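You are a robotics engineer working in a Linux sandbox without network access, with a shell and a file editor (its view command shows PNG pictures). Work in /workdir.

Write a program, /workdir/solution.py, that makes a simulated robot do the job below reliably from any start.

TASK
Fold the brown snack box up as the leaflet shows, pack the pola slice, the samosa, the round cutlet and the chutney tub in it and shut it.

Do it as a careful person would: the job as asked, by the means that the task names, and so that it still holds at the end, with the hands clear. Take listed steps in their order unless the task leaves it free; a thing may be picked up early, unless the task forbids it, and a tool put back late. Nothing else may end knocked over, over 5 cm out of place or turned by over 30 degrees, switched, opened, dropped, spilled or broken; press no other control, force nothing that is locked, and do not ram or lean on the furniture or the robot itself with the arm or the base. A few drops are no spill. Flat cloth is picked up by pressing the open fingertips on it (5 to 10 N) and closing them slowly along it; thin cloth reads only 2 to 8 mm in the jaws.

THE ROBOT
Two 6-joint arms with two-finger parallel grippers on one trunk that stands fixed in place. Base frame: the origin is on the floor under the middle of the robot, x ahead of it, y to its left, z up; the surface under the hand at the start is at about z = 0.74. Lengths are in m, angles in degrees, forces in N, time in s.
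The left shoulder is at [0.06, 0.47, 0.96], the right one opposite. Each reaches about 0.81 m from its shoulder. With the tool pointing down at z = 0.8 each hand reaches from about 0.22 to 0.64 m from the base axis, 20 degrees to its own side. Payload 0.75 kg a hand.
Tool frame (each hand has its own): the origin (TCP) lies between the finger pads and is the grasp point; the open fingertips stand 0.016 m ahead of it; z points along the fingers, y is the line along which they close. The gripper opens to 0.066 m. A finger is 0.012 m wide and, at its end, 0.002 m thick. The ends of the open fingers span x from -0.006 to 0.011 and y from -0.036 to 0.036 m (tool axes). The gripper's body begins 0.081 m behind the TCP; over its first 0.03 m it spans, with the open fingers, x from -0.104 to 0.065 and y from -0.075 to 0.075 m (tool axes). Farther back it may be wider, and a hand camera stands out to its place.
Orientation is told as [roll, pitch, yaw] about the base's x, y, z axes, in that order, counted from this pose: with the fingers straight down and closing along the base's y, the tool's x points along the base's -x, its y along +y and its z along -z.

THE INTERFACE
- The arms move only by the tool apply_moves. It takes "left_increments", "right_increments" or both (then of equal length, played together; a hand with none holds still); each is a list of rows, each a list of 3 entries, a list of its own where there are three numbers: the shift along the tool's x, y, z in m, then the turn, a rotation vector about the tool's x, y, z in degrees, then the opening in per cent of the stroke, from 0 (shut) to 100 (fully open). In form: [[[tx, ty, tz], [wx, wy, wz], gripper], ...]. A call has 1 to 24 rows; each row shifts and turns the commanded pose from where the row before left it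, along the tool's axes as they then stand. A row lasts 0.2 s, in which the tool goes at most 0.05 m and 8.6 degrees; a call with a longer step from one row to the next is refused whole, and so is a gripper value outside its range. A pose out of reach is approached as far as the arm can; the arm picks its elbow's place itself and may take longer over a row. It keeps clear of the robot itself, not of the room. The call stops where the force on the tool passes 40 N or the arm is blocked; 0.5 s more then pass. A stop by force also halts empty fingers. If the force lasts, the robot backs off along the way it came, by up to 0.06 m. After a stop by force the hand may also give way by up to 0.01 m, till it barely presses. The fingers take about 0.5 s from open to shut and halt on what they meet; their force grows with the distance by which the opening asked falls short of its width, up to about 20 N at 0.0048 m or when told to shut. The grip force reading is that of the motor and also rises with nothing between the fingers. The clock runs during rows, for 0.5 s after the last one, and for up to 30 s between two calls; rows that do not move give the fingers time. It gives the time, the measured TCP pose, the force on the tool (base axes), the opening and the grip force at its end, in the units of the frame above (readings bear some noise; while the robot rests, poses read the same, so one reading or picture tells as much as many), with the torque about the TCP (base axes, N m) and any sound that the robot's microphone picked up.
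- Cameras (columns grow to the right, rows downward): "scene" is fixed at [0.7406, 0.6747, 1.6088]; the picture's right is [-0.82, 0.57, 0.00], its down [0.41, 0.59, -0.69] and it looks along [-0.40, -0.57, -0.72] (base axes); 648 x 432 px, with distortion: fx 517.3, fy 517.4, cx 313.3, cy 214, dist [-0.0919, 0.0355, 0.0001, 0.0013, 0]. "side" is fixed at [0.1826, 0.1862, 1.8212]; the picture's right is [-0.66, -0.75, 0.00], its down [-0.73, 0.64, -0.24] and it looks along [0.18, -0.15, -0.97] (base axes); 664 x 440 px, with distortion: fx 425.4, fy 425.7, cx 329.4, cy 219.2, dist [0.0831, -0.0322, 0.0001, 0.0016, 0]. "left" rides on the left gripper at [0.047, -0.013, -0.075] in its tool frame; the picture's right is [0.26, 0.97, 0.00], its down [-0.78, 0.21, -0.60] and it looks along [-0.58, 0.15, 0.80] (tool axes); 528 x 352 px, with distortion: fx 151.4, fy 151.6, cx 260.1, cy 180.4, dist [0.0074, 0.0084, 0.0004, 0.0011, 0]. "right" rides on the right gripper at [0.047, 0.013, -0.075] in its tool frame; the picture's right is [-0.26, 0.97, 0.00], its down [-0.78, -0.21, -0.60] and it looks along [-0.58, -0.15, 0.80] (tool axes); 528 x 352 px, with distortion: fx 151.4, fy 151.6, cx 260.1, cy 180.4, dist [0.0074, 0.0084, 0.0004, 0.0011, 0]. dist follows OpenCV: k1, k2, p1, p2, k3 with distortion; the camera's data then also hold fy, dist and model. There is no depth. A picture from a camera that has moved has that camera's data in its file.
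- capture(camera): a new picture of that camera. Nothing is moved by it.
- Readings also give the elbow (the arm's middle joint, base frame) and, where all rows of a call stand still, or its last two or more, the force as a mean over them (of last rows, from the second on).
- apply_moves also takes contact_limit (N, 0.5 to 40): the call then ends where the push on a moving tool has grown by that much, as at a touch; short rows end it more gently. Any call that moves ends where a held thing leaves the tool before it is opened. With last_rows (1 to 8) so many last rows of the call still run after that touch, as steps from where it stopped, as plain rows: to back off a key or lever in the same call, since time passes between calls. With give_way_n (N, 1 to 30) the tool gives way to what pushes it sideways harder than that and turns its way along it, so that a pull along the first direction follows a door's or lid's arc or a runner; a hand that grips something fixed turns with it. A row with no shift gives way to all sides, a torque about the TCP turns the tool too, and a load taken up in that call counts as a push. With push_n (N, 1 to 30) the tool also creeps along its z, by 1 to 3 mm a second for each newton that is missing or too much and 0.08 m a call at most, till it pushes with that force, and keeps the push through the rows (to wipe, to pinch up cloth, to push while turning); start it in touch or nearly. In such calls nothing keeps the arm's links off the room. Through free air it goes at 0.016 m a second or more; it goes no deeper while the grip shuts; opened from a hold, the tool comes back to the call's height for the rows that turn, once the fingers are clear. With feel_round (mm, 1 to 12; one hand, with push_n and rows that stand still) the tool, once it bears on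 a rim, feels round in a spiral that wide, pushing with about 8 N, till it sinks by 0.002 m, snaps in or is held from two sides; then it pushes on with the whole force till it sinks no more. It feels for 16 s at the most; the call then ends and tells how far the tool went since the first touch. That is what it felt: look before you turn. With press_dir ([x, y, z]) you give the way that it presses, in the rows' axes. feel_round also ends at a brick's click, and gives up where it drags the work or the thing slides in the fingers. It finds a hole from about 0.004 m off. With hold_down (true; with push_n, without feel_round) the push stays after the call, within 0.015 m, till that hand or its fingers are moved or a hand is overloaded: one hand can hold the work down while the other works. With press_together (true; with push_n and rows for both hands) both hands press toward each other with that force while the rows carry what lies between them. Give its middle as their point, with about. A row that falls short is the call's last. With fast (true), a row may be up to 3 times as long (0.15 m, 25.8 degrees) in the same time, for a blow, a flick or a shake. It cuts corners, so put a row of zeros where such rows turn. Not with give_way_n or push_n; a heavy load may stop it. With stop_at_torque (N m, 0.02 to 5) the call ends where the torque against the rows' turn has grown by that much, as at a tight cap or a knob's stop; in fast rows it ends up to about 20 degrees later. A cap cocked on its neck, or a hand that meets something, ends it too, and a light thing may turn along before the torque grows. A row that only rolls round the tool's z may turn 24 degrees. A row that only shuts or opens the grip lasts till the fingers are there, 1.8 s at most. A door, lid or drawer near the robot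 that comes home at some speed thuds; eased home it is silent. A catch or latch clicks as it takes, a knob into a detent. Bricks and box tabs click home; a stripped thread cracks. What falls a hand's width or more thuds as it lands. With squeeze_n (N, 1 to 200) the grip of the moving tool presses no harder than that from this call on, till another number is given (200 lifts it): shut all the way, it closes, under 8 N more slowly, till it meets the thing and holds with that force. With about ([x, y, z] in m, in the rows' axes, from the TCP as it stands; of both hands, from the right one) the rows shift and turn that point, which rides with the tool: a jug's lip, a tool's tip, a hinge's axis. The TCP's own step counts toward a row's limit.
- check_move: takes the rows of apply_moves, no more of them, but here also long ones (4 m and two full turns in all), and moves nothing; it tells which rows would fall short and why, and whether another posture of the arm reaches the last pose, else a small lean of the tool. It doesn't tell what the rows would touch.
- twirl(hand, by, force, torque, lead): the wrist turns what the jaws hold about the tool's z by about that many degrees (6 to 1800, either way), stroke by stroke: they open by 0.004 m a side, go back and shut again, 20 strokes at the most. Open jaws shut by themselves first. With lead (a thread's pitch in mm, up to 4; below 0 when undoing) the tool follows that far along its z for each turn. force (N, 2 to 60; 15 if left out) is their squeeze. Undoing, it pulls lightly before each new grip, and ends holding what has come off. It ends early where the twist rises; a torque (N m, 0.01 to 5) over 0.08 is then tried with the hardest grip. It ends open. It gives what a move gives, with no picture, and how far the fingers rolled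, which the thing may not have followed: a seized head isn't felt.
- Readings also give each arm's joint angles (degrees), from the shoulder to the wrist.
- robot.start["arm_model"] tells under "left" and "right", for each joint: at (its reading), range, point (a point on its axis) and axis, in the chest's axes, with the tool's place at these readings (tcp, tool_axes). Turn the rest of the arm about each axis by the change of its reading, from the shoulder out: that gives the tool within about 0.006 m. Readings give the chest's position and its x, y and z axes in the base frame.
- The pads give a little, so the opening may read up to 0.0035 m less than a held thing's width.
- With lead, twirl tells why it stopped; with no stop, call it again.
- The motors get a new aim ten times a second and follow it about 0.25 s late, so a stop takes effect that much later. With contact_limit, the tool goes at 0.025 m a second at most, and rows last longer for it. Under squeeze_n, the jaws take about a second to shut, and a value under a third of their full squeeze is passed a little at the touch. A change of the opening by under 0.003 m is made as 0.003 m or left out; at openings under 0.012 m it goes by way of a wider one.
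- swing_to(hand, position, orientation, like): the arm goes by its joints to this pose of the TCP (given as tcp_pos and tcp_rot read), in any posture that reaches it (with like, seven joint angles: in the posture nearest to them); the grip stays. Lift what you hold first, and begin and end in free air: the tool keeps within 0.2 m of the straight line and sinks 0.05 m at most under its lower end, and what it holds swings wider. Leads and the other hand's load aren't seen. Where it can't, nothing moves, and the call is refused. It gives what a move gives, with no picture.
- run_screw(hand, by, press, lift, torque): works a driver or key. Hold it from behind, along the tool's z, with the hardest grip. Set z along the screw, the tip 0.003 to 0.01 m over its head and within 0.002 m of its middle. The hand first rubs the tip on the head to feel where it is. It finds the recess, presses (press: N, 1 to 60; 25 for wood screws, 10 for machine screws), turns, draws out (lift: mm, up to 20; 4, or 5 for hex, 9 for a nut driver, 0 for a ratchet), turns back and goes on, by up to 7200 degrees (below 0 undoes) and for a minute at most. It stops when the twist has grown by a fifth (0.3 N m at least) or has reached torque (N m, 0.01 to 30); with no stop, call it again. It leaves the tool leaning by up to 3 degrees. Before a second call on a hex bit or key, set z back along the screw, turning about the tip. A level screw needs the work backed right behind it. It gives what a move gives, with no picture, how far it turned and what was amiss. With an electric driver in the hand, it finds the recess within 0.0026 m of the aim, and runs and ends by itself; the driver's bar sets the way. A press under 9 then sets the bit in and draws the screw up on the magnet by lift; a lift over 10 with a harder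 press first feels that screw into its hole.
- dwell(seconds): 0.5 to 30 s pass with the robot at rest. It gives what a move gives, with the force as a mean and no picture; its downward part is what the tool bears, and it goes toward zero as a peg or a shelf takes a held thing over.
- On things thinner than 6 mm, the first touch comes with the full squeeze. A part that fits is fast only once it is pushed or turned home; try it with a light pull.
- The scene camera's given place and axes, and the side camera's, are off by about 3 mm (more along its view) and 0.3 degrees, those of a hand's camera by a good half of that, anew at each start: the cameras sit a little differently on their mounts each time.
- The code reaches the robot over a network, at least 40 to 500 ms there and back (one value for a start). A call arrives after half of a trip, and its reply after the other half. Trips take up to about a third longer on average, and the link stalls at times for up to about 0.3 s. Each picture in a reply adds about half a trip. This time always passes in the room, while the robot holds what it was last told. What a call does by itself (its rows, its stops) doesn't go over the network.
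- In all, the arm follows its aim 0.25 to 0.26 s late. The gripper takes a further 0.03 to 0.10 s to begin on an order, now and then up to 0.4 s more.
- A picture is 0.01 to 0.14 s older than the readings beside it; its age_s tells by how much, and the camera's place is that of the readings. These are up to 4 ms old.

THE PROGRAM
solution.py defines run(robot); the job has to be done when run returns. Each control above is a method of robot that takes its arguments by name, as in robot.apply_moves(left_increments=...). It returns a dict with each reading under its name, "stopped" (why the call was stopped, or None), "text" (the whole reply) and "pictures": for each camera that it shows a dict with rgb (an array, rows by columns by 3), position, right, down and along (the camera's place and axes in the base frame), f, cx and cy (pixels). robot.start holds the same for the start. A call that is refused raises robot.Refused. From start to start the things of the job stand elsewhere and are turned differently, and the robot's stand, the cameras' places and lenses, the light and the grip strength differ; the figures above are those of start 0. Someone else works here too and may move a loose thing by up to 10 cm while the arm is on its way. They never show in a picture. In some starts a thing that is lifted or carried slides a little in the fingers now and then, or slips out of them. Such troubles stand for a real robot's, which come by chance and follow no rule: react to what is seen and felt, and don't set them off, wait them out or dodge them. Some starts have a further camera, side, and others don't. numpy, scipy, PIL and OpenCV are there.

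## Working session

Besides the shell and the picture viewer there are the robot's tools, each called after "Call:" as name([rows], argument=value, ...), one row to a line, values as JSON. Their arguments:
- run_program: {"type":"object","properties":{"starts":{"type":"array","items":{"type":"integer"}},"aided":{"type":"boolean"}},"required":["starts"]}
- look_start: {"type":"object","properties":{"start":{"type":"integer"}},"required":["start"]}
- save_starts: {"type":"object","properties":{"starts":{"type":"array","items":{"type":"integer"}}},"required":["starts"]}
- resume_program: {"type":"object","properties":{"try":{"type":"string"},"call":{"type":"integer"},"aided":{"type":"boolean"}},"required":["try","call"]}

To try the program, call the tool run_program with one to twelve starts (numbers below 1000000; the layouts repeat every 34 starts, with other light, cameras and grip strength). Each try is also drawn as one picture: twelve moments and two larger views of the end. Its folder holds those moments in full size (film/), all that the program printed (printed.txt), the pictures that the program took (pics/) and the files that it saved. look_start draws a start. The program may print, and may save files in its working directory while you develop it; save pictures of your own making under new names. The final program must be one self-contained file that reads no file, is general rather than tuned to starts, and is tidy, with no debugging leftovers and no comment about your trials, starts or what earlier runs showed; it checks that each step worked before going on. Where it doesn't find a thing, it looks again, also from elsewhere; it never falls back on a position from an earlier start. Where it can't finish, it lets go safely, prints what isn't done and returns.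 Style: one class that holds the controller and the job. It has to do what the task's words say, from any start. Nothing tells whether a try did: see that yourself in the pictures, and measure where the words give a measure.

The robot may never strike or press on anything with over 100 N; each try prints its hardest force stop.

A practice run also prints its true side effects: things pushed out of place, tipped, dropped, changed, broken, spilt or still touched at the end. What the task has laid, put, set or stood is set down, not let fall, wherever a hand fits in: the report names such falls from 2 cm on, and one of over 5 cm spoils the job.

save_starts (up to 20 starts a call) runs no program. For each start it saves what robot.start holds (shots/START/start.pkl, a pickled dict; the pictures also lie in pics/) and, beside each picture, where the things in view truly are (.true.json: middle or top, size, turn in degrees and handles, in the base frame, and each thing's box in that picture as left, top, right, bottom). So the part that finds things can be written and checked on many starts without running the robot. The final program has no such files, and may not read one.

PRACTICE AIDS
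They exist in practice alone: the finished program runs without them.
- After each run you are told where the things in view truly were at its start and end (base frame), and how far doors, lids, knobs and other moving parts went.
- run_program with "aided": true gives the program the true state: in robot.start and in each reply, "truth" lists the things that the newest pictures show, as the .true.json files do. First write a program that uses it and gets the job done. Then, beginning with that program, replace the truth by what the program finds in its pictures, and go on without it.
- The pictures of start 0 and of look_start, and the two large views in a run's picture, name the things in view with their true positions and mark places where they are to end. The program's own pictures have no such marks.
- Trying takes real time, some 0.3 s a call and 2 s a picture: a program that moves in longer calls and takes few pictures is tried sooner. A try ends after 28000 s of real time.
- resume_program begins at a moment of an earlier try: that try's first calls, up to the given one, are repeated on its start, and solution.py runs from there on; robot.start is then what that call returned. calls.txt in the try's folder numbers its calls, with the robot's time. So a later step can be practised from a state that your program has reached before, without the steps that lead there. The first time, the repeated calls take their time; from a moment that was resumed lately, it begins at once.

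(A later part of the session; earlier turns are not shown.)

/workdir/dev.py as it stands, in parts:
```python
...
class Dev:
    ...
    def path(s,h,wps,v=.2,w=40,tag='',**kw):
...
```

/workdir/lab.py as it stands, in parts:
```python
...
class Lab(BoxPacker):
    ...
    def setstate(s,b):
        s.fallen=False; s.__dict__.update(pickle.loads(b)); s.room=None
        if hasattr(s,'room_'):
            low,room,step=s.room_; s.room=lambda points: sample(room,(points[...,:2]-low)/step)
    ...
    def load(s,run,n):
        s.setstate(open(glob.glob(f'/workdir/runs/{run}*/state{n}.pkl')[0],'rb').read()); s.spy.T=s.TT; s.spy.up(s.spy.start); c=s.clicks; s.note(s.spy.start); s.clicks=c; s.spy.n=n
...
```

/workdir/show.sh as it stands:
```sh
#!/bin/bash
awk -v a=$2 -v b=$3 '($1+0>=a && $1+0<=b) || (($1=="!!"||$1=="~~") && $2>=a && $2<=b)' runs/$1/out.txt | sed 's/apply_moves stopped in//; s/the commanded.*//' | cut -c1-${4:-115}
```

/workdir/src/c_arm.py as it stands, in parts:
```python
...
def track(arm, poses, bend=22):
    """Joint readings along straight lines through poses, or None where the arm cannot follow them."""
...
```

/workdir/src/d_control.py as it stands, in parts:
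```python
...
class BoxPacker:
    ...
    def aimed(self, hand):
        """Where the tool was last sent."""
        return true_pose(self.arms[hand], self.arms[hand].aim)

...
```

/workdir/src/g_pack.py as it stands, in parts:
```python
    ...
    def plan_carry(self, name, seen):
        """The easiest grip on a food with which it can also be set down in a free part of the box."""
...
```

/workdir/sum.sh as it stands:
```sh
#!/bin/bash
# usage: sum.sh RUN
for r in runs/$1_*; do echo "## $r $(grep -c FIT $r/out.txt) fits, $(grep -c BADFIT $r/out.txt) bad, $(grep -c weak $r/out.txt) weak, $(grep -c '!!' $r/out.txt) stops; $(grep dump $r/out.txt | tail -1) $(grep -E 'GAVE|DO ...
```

Call:
run_program(starts=[2062,2054,2055], aided=true)

```text
start 2062: the program ran to its end; ended at 1475 s after 899 calls; force stops 1, the hardest at 40 N; side effects: none; picture: runs/162_start2062/film.png
truly, at the start (base frame, m): brown snack box middle [0.396, 0.133, 0.741], turned -22.0 degrees; pola slice middle [0.551, -0.187, 0.761], turned -94.0 degrees; brown snack box inside top [0.397, 0.135, 0.743], turned -22.0 degrees; samosa middle [0.469, -0.183, 0.759], turned -94.0 degrees; round cutlet middle [0.384, -0.177, 0.759], turned 86.0 degrees; chutney tub middle [0.302, -0.172, 0.761], turned -94.0 degrees; brown snack box left front ear middle [0.236, 0.061, 0.741], turned to -0.0 degrees (shut 90.0, open 0.0); small white board middle [0.426, -0.18, 0.745], turned -94.0 degrees; brown snack box front wall middle [0.348, 0.017, 0.741], turned to -0.0 degrees (shut 90.0, open 0.0); brown snack box left side middle [0.284, 0.179, 0.741], turned to 0.0 degrees (shut 90.0, open 0.0); brown snack box wall top middle [0.338, -0.009, 0.741], turned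 to -0.0 degrees (shut 90.0, open 0.0); brown snack box inner wall middle [0.328, -0.033, 0.741], turned to 0.0 degrees (shut 90.0, open 0.0); brown snack box right front ear middle [0.459, -0.031, 0.741], turned to -0.0 degrees (shut 90.0, open 0.0); brown snack box left back ear middle [0.332, 0.295, 0.741], turned to 0.0 degrees (shut 90.0, open 0.0); brown snack box right side middle [0.508, 0.087, 0.741], turned to 0.0 degrees (shut 90.0, open 0.0); brown snack box back wall middle [0.444, 0.249, 0.741], turned to -0.0 degrees (shut 90.0, open 0.0)
truly, at the end (base frame, m): brown snack box middle [0.388, 0.033, 0.741], turned 0.0 degrees; pola slice middle [0.436, 0.08, 0.754], turned -133.0 degrees; brown snack box inside top [0.388, 0.035, 0.743], turned 0.0 degrees; round cutlet middle [0.431, -0.013, 0.752], turned -1.0 degrees; chutney tub middle [0.348, -0.011, 0.754], turned -94.0 degrees; small white board middle [0.427, -0.18, 0.745], turned -94.0 degrees; green napkin middle [0.638, -0.414, 0.763], its own corners [[0.653, -0.417, 0.741], [0.671, -0.31, 0.741], [0.606, -0.345, 0.754], [0.621, -0.533, 0.741]], 23% lying open; brown snack box wall top middle [0.388, -0.066, 0.79], turned to 81.4 degrees (shut 90.0, open 0.0)
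truly, parts that move: brown snack box left front ear turns from 90 (shut) to 0 (open) degrees: -0 at the start, -50.7 to 152.7 on the way, 89.6 at the end; brown snack box front wall turns from 90 (shut) to 0 (open) degrees: -0 at the start, -0.2 to 90.5 on the way, 89.6 at the end; brown snack box left side turns from 90 (shut) to 0 (open) degrees: 0 at the start, 0 to 152.4 on the way, 89.7 at the end; brown snack box wall top turns from 90 (shut) to 0 (open) degrees: -0 at the start, -1 to 97.7 on the way, 81.4 at the end; brown snack box inner wall turns from 90 (shut) to 0 (open) degrees: 0 at the start, -0.1 to 109.3 on the way, 98.9 at the end; brown snack box right front ear turns from 90 (shut) to 0 (open) degrees: -0 at the start, -27.9 to 153.9 on the way, 89.6 at the end; brown snack box left back ear turns from 90 (shut) to 0 (open) degrees: 0 at the start, -50.7 to 157.4 on the way, 89.4 at the end; brown snack box right side turns from 90 (shut) to 0 (open) degrees: 0 at the start, 0 to 146.7 on the way, 89.6 at the end

start 2054: the program ran to its end; ended at 1923 s after 983 calls; force stops 3, the hardest at 42 N; side effects: none; picture: runs/162_start2054/film.png
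truly, at the start (base frame, m): brown snack box middle [0.385, 0.176, 0.741], turned 1.0 degrees; pola slice middle [0.559, -0.197, 0.761], turned -95.0 degrees; brown snack box inside top [0.385, 0.178, 0.743], turned 1.0 degrees; samosa middle [0.477, -0.19, 0.759], turned -95.0 degrees; round cutlet middle [0.393, -0.183, 0.759], turned 85.0 degrees; chutney tub middle [0.31, -0.176, 0.761], turned -95.0 degrees; brown snack box front wall middle [0.388, 0.05, 0.741], turned to -0.0 degrees (shut 90.0, open 0.0); brown snack box left front ear middle [0.267, 0.046, 0.741], turned to -0.0 degrees (shut 90.0, open 0.0); brown snack box wall top middle [0.389, 0.023, 0.741], turned to -0.0 degrees (shut 90.0, open 0.0); brown snack box left side middle [0.264, 0.173, 0.741], turned to 0.0 degrees (shut 90.0, open 0.0); brown snack box inner wall middle [0.389, -0.004, 0.741], turned to 0.0 degrees (shut 90.0, open 0.0); brown snack box right front ear middle [0.508, 0.052, 0.741], turned to -0.0 degrees (shut 90.0, open 0.0); brown snack box right side middle [0.505, 0.179, 0.741], turned to 0.0 degrees (shut 90.0, open 0.0); brown snack box back wall middle [0.382, 0.302, 0.741], turned to -0.0 degrees (shut 90.0, open 0.0); small white board middle [0.435, -0.187, 0.745], turned -95.0 degrees; brown snack box left back ear middle [0.261, 0.298, 0.741], turned to 0.0 degrees (shut 90.0, open 0.0)
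truly, at the end (base frame, m): brown snack box middle [0.385, 0.026, 0.741], turned 0.0 degrees; pola slice middle [0.437, 0.071, 0.754], turned -119.0 degrees; brown snack box inside top [0.385, 0.028, 0.743], turned 0.0 degrees; round cutlet middle [0.428, -0.014, 0.752], turned -81.0 degrees; chutney tub middle [0.346, -0.012, 0.754], turned -80.0 degrees; small white board middle [0.435, -0.187, 0.745], turned -95.0 degrees; green napkin middle [0.638, -0.413, 0.763], its own corners [[0.653, -0.417, 0.741], [0.671, -0.31, 0.741], [0.606, -0.345, 0.754], [0.621, -0.533, 0.741]], 23% lying open; brown snack box wall top middle [0.385, -0.072, 0.79], turned to 80.1 degrees (shut 90.0, open 0.0); brown snack box left front ear middle [0.317, -0.072, 0.766], turned to 89.6 degrees (shut 90.0, open 0.0); brown snack box front wall middle [0.385, -0.076, 0.766], turned to 89.5 degrees (shut 90.0, open 0.0)
truly, parts that move: brown snack box front wall turns from 90 (shut) to 0 (open) degrees: -0 at the start, -0.2 to 90.6 on the way, 89.5 at the end; brown snack box left front ear turns from 90 (shut) to 0 (open) degrees: -0 at the start, -27.8 to 153.2 on the way, 89.6 at the end; brown snack box wall top turns from 90 (shut) to 0 (open) degrees: -0 at the start, -1 to 97.3 on the way, 80.1 at the end; brown snack box left side turns from 90 (shut) to 0 (open) degrees: 0 at the start, 0 to 147.2 on the way, 89.6 at the end; brown snack box inner wall turns from 90 (shut) to 0 (open) degrees: 0 at the start, 0 to 111.4 on the way, 98.9 at the end; brown snack box right front ear turns from 90 (shut) to 0 (open) degrees: -0 at the start, -29.6 to 152.6 on the way, 89.6 at the end; brown snack box right side turns from 90 (shut) to 0 (open) degrees: 0 at the start,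 0 to 147.3 on the way, 89.6 at the end; brown snack box back wall turns from 90 (shut) to 0 (open) degrees: -0 at the start, -0.5 to 90.5 on the way, 87.5 at the end

start 2055: the program ran to its end; ended at 1608 s after 925 calls; force stops 1, the hardest at 40 N; side effects: none; picture: runs/162_start2055/film.png
truly, at the start (base frame, m): brown snack box middle [0.459, 0.092, 0.741], turned 8.0 degrees; pola slice middle [0.558, -0.199, 0.761], turned -89.0 degrees; brown snack box inside top [0.458, 0.094, 0.743], turned 8.0 degrees; samosa middle [0.475, -0.202, 0.759], turned -89.0 degrees; round cutlet middle [0.391, -0.204, 0.759], turned 91.0 degrees; chutney tub middle [0.308, -0.205, 0.761], turned -89.0 degrees; small white board middle [0.433, -0.203, 0.745], turned -89.0 degrees; brown snack box left front ear middle [0.358, -0.051, 0.741], turned to -0.0 degrees (shut 90.0, open 0.0); brown snack box inner wall middle [0.485, -0.086, 0.741], turned to 0.0 degrees (shut 90.0, open 0.0); brown snack box wall top middle [0.481, -0.059, 0.741], turned to -0.0 degrees (shut 90.0, open 0.0); brown snack box front wall middle [0.477, -0.032, 0.741], turned to -0.0 degrees (shut 90.0, open 0.0); brown snack box left side middle [0.339, 0.075, 0.741], turned to 0.0 degrees (shut 90.0, open 0.0); brown snack box left back ear middle [0.321, 0.198, 0.741], turned to 0.0 degrees (shut 90.0, open 0.0); brown snack box back wall middle [0.44, 0.217, 0.741], turned to -0.0 degrees (shut 90.0, open 0.0); brown snack box right front ear middle [0.597, -0.016, 0.741], turned to -0.0 degrees (shut 90.0, open 0.0); brown snack box left lid wing middle [0.312, 0.323, 0.741], turned to 0.0 degrees (shut 90.0, open 0.0)
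truly, at the end (base frame, m): brown snack box middle [0.389, 0.022, 0.741], turned 1.0 degrees; pola slice middle [0.441, 0.066, 0.754], turned -118.0 degrees; brown snack box inside top [0.389, 0.024, 0.743], turned 1.0 degrees; round cutlet middle [0.431, -0.022, 0.752], turned -60.0 degrees; chutney tub middle [0.352, -0.02, 0.754], turned -73.0 degrees; small white board middle [0.433, -0.203, 0.745], turned -89.0 degrees; green napkin middle [0.638, -0.414, 0.763], its own corners [[0.653, -0.417, 0.741], [0.671, -0.31, 0.741], [0.606, -0.345, 0.754], [0.621, -0.533, 0.741]], 23% lying open; brown snack box wall top middle [0.39, -0.077, 0.79], turned to 81.1 degrees (shut 90.0, open 0.0); brown snack box left front ear middle [0.323, -0.077, 0.766], turned to 89.6 degrees (shut 90.0, open 0.0); brown snack box front wall middle [0.39, -0.08, 0.766], turned to 89.5 degrees (shut 90.0, open 0.0)
truly, parts that move: brown snack box left front ear turns from 90 (shut) to 0 (open) degrees: -0 at the start, -32.8 to 153.4 on the way, 89.6 at the end; brown snack box inner wall turns from 90 (shut) to 0 (open) degrees: 0 at the start, 0 to 116.3 on the way, 98 at the end; brown snack box wall top turns from 90 (shut) to 0 (open) degrees: -0 at the start, -0.5 to 98.1 on the way, 81.1 at the end; brown snack box front wall turns from 90 (shut) to 0 (open) degrees: -0 at the start, -0.2 to 90.6 on the way, 89.5 at the end; brown snack box left side turns from 90 (shut) to 0 (open) degrees: 0 at the start, 0 to 148.6 on the way, 89.6 at the end; brown snack box left back ear turns from 90 (shut) to 0 (open) degrees: 0 at the start, -33 to 156.2 on the way, 89.8 at the end; brown snack box back wall turns from 90 (shut) to 0 (open) degrees: -0 at the start, -0.6 to 90.5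 on the way, 87.6 at the end; brown snack box right front ear turns from 90 (shut) to 0 (open) degrees: -0 at the start, -35.5 to 152.2 on the way, 89.6 at the end
```

```bash
cd /workdir; ./sum.sh 162; grep -E "^==|dump" runs/162_start2054/out.txt | paste - - | cut -c1-100
```

```text
## runs/162_start2054 117 fits, 4 bad, 0 weak, 18 stops; dump 981 step 13 real 1263s DONE
454 TROUBLE ('the right arm was stopped')
747 TROUBLE ('the lid is out of reach')
    raise_lid < raise_back < attempt
 home o 54.2 lid=94 tuck=86 ns=89
## runs/162_start2055 111 fits, 2 bad, 3 weak, 6 stops; dump 923 step 13 real 1132s DONE
720 TROUBLE ('the box has moved')
    carry < pack < attempt
809 TROUBLE ('the round cutlet has moved')
    food_shift < carry < pack < attempt
 home o 53.6 lid=94 tuck=86
## runs/162_start2062 106 fits, 2 bad, 1 weak, 5 stops; dump 897 step 13 real 1034s DONE
706 TROUBLE ('the right arm was stopped')
 home o 53.6 top=81 lid=94 tuck=84
== finding the blank	dump 28 step 1 real 37s
== raising the sides	dump 222 step 2 real 271s
== turning the ears in	dump 266 step 3 real 356s
== creasing the flange	dump 331 step 4 real 449s
== raising the front wall	dump 390 step 5 real 551s
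== locking the front wall	dump 517 step 6 real 716s
== folding the flaps of the lid	dump 740 step 7 real 981s
== raising the back wall	dump 775 step 8 real 1035s
== packing the pola slice	dump 816 step 9 real 1077s
== packing the samosa	dump 851 step 10 real 1108s
== packing the round cutlet	dump 887 step 11 real 1138s
== packing the chutney tub	dump 917 step 12 real 1158s
== shutting the lid	dump 981 step 13 real 1263s
```

```bash
cd /workdir; ./show.sh 162_start2055 670 815 150; echo; ./show.sh 162_start2054 330 517 110 | grep -v "roll \|lower\|pinch" | head -40
```

```text
671 raised l -93,64,148 e 2,2,-4 F -3,7,-3 o 2.3 back=89 lid=2 fbe=90 nw=91
673 off l -95,174,178 e 0,-1,0 F 0,0,-2 o 50.6 back=33 lid=-1 fbe=88 nw=88
676 FIT 0.83 d 1,2 0.4 back=34/33
676 place packing 385,35 0.000 now 0.032 l -92,174,179 e 1,-1,1 F -1,0,-2 o 50.6 T=412,64,4
679 FIT 0.76 d 1,0 0.1 
680 grip near side 0 (-1, 0) l -99,-2,35 e -2,1,-4 F 0,-1,2 o 2.3 T=411,64,4
683 FIT 0.76 d 0,0 0.1 
688 seen pola slice 0.92 [ 0.554 -0.21   0.75 ] 88 r 165,-243,109 e -2,0,-1 F -8,-4,0 o 66.0 back=32 T=388,34,0
696 again (array([0.002, 0.   , 0.   ]), 2, 0.9621173143386841) True r 170,-242,71 e 1,1,3 F -3,-1,2 o 66.0 
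704 grip 3.9 r 172,-243,27 e 1,-1,-1 F -1,0,2 o 30.1 
708 FIT 0.76 d 2,-1 0.4 
718 set r 167,-240,28 e 0,2,1 F -2,0,1 o 30.1 
720 TROUBLE Failure('the box has moved') l -86,565,261 e -3,-2,1 F 1,0,0 o 66.0 
724 FIT 0.79 d 1,-1 0.6 
726 FIT 0.85 d 1,-1 0.6 
738 seen pola slice 0.91 [ 0.556 -0.206  0.75 ] 96 r 166,-241,110 e -1,1,0 F 1,1,2 o 66.0 
745 again (array([0.001, 0.   , 0.   ]), -3, 0.9686124324798584) True r 167,-239,68 e 0,0,0 F 8,3,-2 o 66.0 
751 grip 3.6 r 168,-239,25 e -1,-1,-3 F 2,0,1 o 29.9 
755 FIT 0.69 d 2,-1 0.7 
761 set r 45,38,20 e 0,0,0 F -5,-8,2 o 29.9 
765 seen pola slice 0.83 [0.4308 0.0637 0.743 ] 64 r 26,9,112 e 1,-2,-3 F 6,8,-1 o 66.0 
773 seen samosa 0.83 [ 0.468 -0.202  0.75 ] 0 r 72,-238,110 e -2,-3,0 F -4,-3,0 o 66.0 
776 again (array([-0.001,  0.   ,  0.   ]), 0, 0.8413253426551819) True r 79,-230,69 e 0,0,0 F 1,0,1 o 66.0 
783 grip 5.6 r 77,-230,28 e -1,0,-1 F -2,-2,2 o 43.9 
787 FIT 0.72 d 1,-1 0.7 
794 set r -41,31,22 e -1,-1,1 F -2,-4,3 o 43.9 
798 seen samosa 0.89 [0.3398 0.0661 0.743 ] 104 r -48,13,117 e 0,-4,-4 F 4,7,-2 o 66.0 T=387,34,0
806 seen round cutlet 0.83 [ 0.388 -0.204  0.75 ] 0 r -1,-239,110 e 1,-1,0 F -4,-1,-1 o 66.0 
809 again None True r 3,-236,70 e 0,-1,1 F 1,0,1 o 66.0 
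809 TROUBLE Failure('the round cutlet has moved') l -83,566,261 e -3,-1,1 F 0,0,-1 o 66.0 
813 FIT 0.84 d 1,-2 0.6 
815 FIT 0.87 d 2,-2 0.5 

331 FIT 0.87 d 1,0 -0.1 inner=17/16
331 place lifting 370,110 0.011 now 0.258 l 5,-183,80 e 0,-1,-4 F 1,1,-3 o 63.8 
333 FIT 0.73 d 1,0 -0.4 
334 grip near side 0 (-1, 0) l -101,-3,36 e -4,0,-4 F -1,0,1 o 2.1 ns=90 T=411,281,-9
337 FIT 0.74 d 0,1 -0.0 
340 FIT 0.62 d 0,2 0.2 
342 hold l 0,47,17 e 0,0,-1 F -3,0,28 o 40.3 ns=86 T=370,108,0
346 FIT 0.80 d 1,2 0.3 
350 under (-1, 0) 11 r 4,-183,29 e 1,0,0 F 3,4,-3 o 65.9 
351 deep r 6,-178,52 e 3,-1,0 F -3,-4,1 o 65.9 front=13 inner=18
353 lifted r 6,-64,103 e 3,-1,1 F -3,-7,3 o 65.9 front=85 top=9 inner=31 ffe=89
354 off r 5,-139,136 e 2,-1,-1 F 0,1,-2 o 65.9 front=46 top=1 inner=18 ffe=88
357 FIT 0.79 d 0,1 0.3 front=49/46
357 place front 375,75 0.000 now 0.016 l 0,48,17 e 0,0,-1 F -2,1,28 o 40.3 
362 FIT 0.66 d 0,3 -0.3 
363 grip near side 0 (-1, 0) l -99,-2,35 e -1,1,-4 F 1,0,2 o 2.3 ns=89 T=369,108,0
366 FIT 0.63 d 0,4 0.2 
369 FIT 0.67 d 1,1 0.6 
371 hold l 1,46,17 e 1,-1,-1 F 0,0,24 o 40.1 ns=86 T=374,69,0
373 FIT 0.65 d 1,1 1.1 
377 around (-1, 0) r 3,-119,57 e 0,1,1 F -3,-3,0 o 65.9 
378 clamp r 2,-135,47 e -1,3,0 F 4,7,0 o 4.4 front=51 top=3 inner=16
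385 dwell r 0,-146,24 e -3,-1,-6 F -3,0,5 o 2.3 
387 off r 3,-125,111 e 0,0,-1 F 0,-1,-2 o 65.9 front=34 top=47 inner=13
390 FIT 0.86 d 0,1 0.2 front=30/34 top=50/47
393 BADFIT 0.82 d 2,5 0.2 
   !! 416  row 2 (right hand): the held thing left the tool; 
   !! 417 swing_to stopped (right hand): the held thing left the tool; 
   !! 421  row 2 (right hand): the held thing left the tool; 
   !! 426  row 3 (right hand): the held thing left the tool; 
   !! 430  row 3 (right hand): the held thing left the tool; 
   !! 434  row 3 (right hand): the held thing left the tool; 
   !! 438  row 3 (right hand): the held thing left the tool; 
   !! 442  row 3 (right hand): the held thing left the tool; 
   !! 446  row 3 (right hand): the held thing left the tool; 
   !! 450  row 3 (right hand): the held thing left the tool; 
   !! 454  row 3 (right hand): the held thing left the tool; 
454 TROUBLE Failure('the right arm was stopped') l -3,46,17 e 0,0,0 F -1,0,2 o 40.1 front=89 inner=59
464 FIT 0.92 d 1,0 -0.1 front=52/52 inner=46/32!
466 FIT 0.88 d 0,0 -0.1 front=53/52 inner=38/32!
```

```bash
cd /workdir; ls runs/161_start2062 | head -20; ls runs/161_start2062/film | head -20; sed -n 1,3p runs/161_start2062/calls.txt; awk '$1>=300 && $1<=470' runs/161_start2062/calls.txt | cut -c1-100 | grep -v "apply_moves *$" | head -70
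```

```text
calls.txt
film
film.png
pics
printed.txt
solution.py
00_0s.png
01_79s.png
02_127s.png
03_234s.png
04_379s.png
05_512s.png
06_620s.png
07_775s.png
08_956s.png
09_1094s.png
10_1173s.png
11_1274s.png
1 0.8 s swing_to
2 5.7 s apply_moves
3 6.5 s swing_to
300 512.4 s capture
301 512.6 s capture
304 516.0 s capture
316 539.1 s capture
317 539.4 s capture
318 539.5 s capture
321 542.9 s capture
331 564.7 s capture
332 564.9 s capture
333 565.0 s capture
335 570.8 s capture
339 583.4 s capture
342 591.6 s capture
343 591.8 s capture
344 592.0 s capture
348 599.4 s capture
358 619.3 s capture
359 619.5 s capture
360 619.7 s capture
365 634.3 s capture
369 645.4 s capture
372 653.4 s capture
373 653.7 s capture
374 654.0 s capture
379 662.2 s capture
393 686.1 s swing_to
397 694.6 s swing_to
399 697.9 s capture
400 698.1 s capture
402 705.7 s capture
405 716.8 s capture
410 724.1 s capture
448 786.7 s capture
454 803.0 s capture
455 803.2 s capture
457 810.5 s capture
460 821.0 s capture
465 827.9 s capture
```

```bash
cd /workdir; P=runs/161_start2062/pics; python3 - <<'E'
import glob,os
f=sorted(glob.glob('/workdir/runs/161_start2062/pics/*.png'))
print(len(f)); print([os.path.basename(x) for x in f if 330<=int(os.path.basename(x).split('_')[0])<=470][:60])
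print([os.path.basename(x) for x in f][-5:])
E
awk '$1>=376 && $1<=412' runs/161_start2062/calls.txt | cut -c1-100 | tr '\n' ';'
```

```text
155
['335_left.png', '336_scene.png', '337_side.png', '340_left.png', '352_left.png', '353_scene.png', '354_side.png', '357_left.png', '367_left.png', '368_scene.png', '369_side.png', '371_left.png', '375_left.png', '378_left.png', '379_scene.png', '380_side.png', '384_right.png', '394_right.png', '395_scene.png', '396_side.png', '401_left.png', '405_left.png', '409_left.png', '410_scene.png', '411_side.png', '416_right.png', '437_scene.png', '438_side.png', '440_left.png', '443_left.png', '448_right.png']
['739_left.png', '744_right.png', '771_right.png', '772_scene.png', '773_side.png']
376 658.1 s apply_moves;377 661.2 s apply_moves;378 662.0 s apply_moves;379 662.2 s capture;380 663.9 s apply_moves;381 664.7 s apply_moves;382 665.6 s apply_moves;383 666.4 s apply_moves;384 667.2 s apply_moves;385 675.2 s apply_moves;386 676.7 s apply_moves;387 677.7 s apply_moves;388 678.9 s apply_moves;389 680.0 s apply_moves;390 681.4 s apply_moves;391 684.0 s apply_moves;392 685.3 s apply_moves;393 686.1 s swing_to;394 690.0 s apply_moves;395 692.5 s apply_moves;396 693.7 s apply_moves;397 694.6 s swing_to;398 697.8 s apply_moves;399 697.9 s capture;400 698.1 s capture;401 705.6 s apply_moves;402 705.7 s capture;403 715.7 s apply_moves;404 716.7 s apply_moves;405 716.8 s capture;406 718.4 s apply_moves;407 720.0 s apply_moves;408 722.9 s apply_moves;409 724.0 s apply_moves;410 724.1 s capture;411 725.5 s apply_moves;412 726.3 s apply_moves;
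```

```bash
cd /workdir; P=runs/161_start2062/pics; python3 - <<'E'
import cv2,numpy as np
P='/workdir/runs/161_start2062/pics/'
names=['367_left','384_right','394_right','416_right','443_left','448_right','744_right','771_right']
ims=[]
for n in names:
    im=cv2.imread(P+n+'.png'); im=cv2.resize(im,(660,440),interpolation=cv2.INTER_CUBIC); cv2.putText(im,n,(5,20),0,.7,(0,0,255),2); ims.append(im)
cv2.imwrite('/workdir/v/m.png',np.vstack([np.hstack(ims[i:i+2]) for i in range(0,8,2)]))
E
```

```text
(no output)
```

View /workdir/v/m.png

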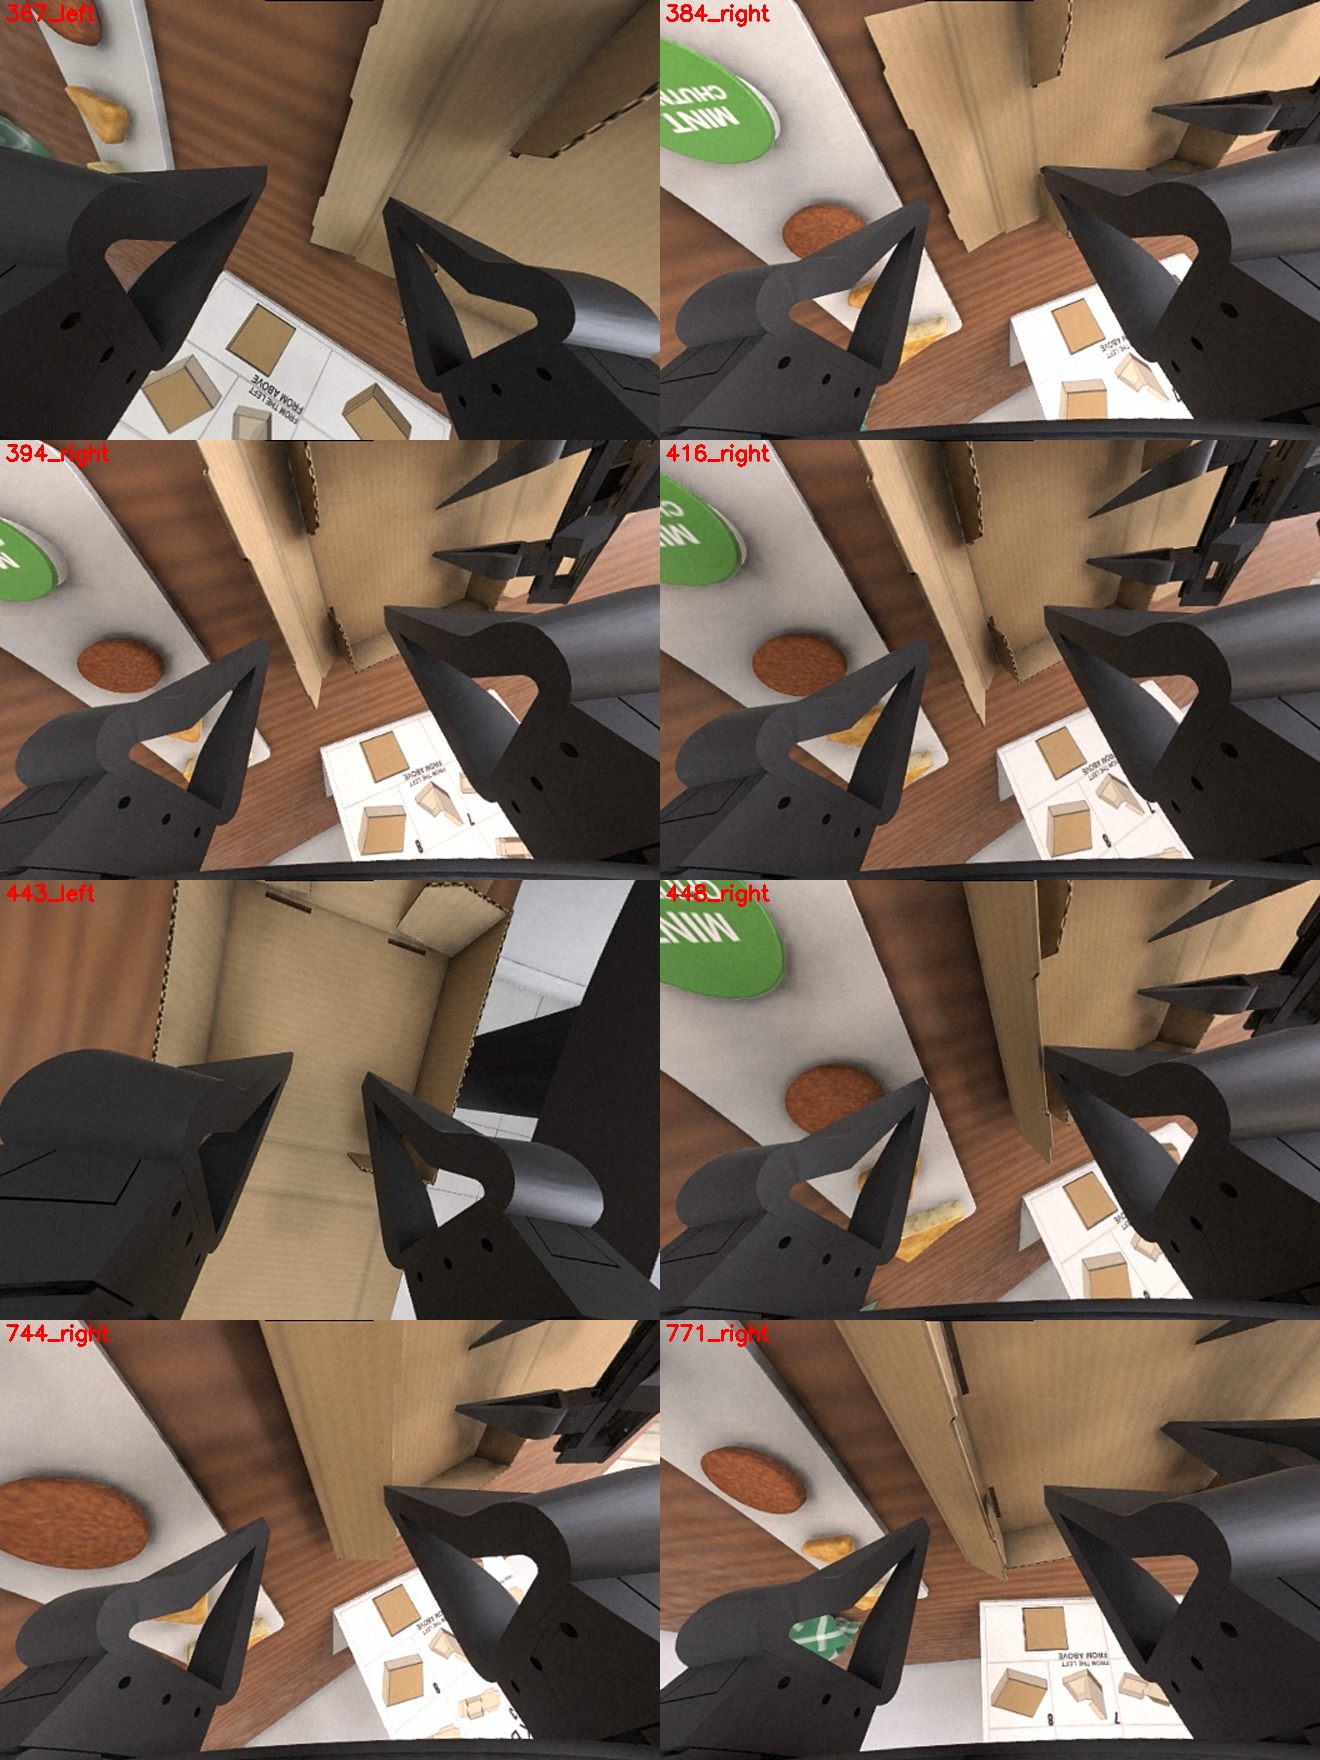

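```bash
cd /workdir; cat > /tmp/dbg.py <<'E'
import sys; sys.path.insert(0,'/workdir')
from lab import *
import lab
s=Lab.__new__(Lab); s.spy=SimpleNamespace(n=0,T={})
st,rd,c,pics,tb=pickle.load(open('runs/162_start2055/look0708.pkl','rb')); s.setstate(st); s.reading=rd
arm=s.arms['right']; p,R=s.aimed('right'); print(p,np.degrees(arm.aim),np.degrees(arm.limits).T)
seen=SimpleNamespace(p=np.array([.554,-.21,.75]),yaw=88,inside=False)
pick,place,w=s.plan_carry('pola slice',seen); print(place['p'])
print(np.degrees(track(arm,[place,dict(place,p=place['p']+.06*Z)],14)))
for d in ((0,0),(.002,0),(-.002,0),(0,.002),(0,-.002),(.003,.003)):
    pl=dict(place,p=place['p']+np.r_[d,0]); t=track(arm,[dict(pl,p=pl['p']+.05*Z),pl],10); print(d,t if t is None else np.degrees(t[[0,-1]]).round(1).tolist())
E
python3 /tmp/dbg.py; sed -n 1,58p src/c_arm.py | grep -n "def inverse" -A20
```

```text
[0.4306 0.0729 0.8212] [ 51.858   59.4761  40.6244  11.56    59.2689 158.4559] [[-175. -104.    2. -175. -105. -175.]
 [ 175.   70.  178.  175.  126.  175.]]
[0.4306 0.0729 0.7612]
[[ 51.8527  64.7998  41.7302  12.0655  52.8812 157.5687]
 [ 51.8554  61.851   41.7497  11.8152  55.7903 157.9904]
 [ 51.858   59.4748  40.6269  11.5601  59.2675 158.4558]]
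(0, 0) [[51.9, 60.2, 41.1, 11.6, 58.0, 158.3], [51.9, 64.8, 41.7, 12.1, 52.9, 157.6]]
(0.002, 0) None
(-0.002, 0) [[52.0, 59.8, 42.0, 11.6, 57.6, 158.4], [52.0, 64.4, 42.6, 12.0, 52.4, 157.7]]
(0, 0.002) None
(0, -0.002) [[51.7, 59.6, 42.3, 11.7, 57.5, 158.1], [51.7, 64.2, 42.9, 12.2, 52.3, 157.3]]
(0.003, 0.003) None
37:def inverse(arm, p, R, q):
38-    """Joint angles near q for a pose as the motors tell it, and by how much they miss it."""
39-    for _ in range(40):
40-        here, facing, J, _ = forward(arm, q)
41-        miss = np.r_[p - here, 0.2 * rotvec(R @ facing.T)]
42-        if np.linalg.norm(miss) < 2e-5:
43-            break
44-        J[3:] *= 0.2
45-        step = J.T @ np.linalg.solve(J @ J.T + 1e-5 * np.eye(6), miss)
46-        q = np.clip(q + step * min(1, 0.4 / abs(step).max()), *arm.limits.T)
47-    return q, np.linalg.norm(miss)
48-
49-
50-def true_pose(arm, q):
51-    """Where the tool really is at these joint readings."""
52-    p, R, _, _ = forward(arm, q + arm.error[:6])
53-    lean = spin(arm.error[9:12])
54-    return arm.points[1] + arm.error[6:9] + lean @ (p - arm.points[1]), lean @ R
55-
56-
57-def joints_for(arm, p, R, q):
```

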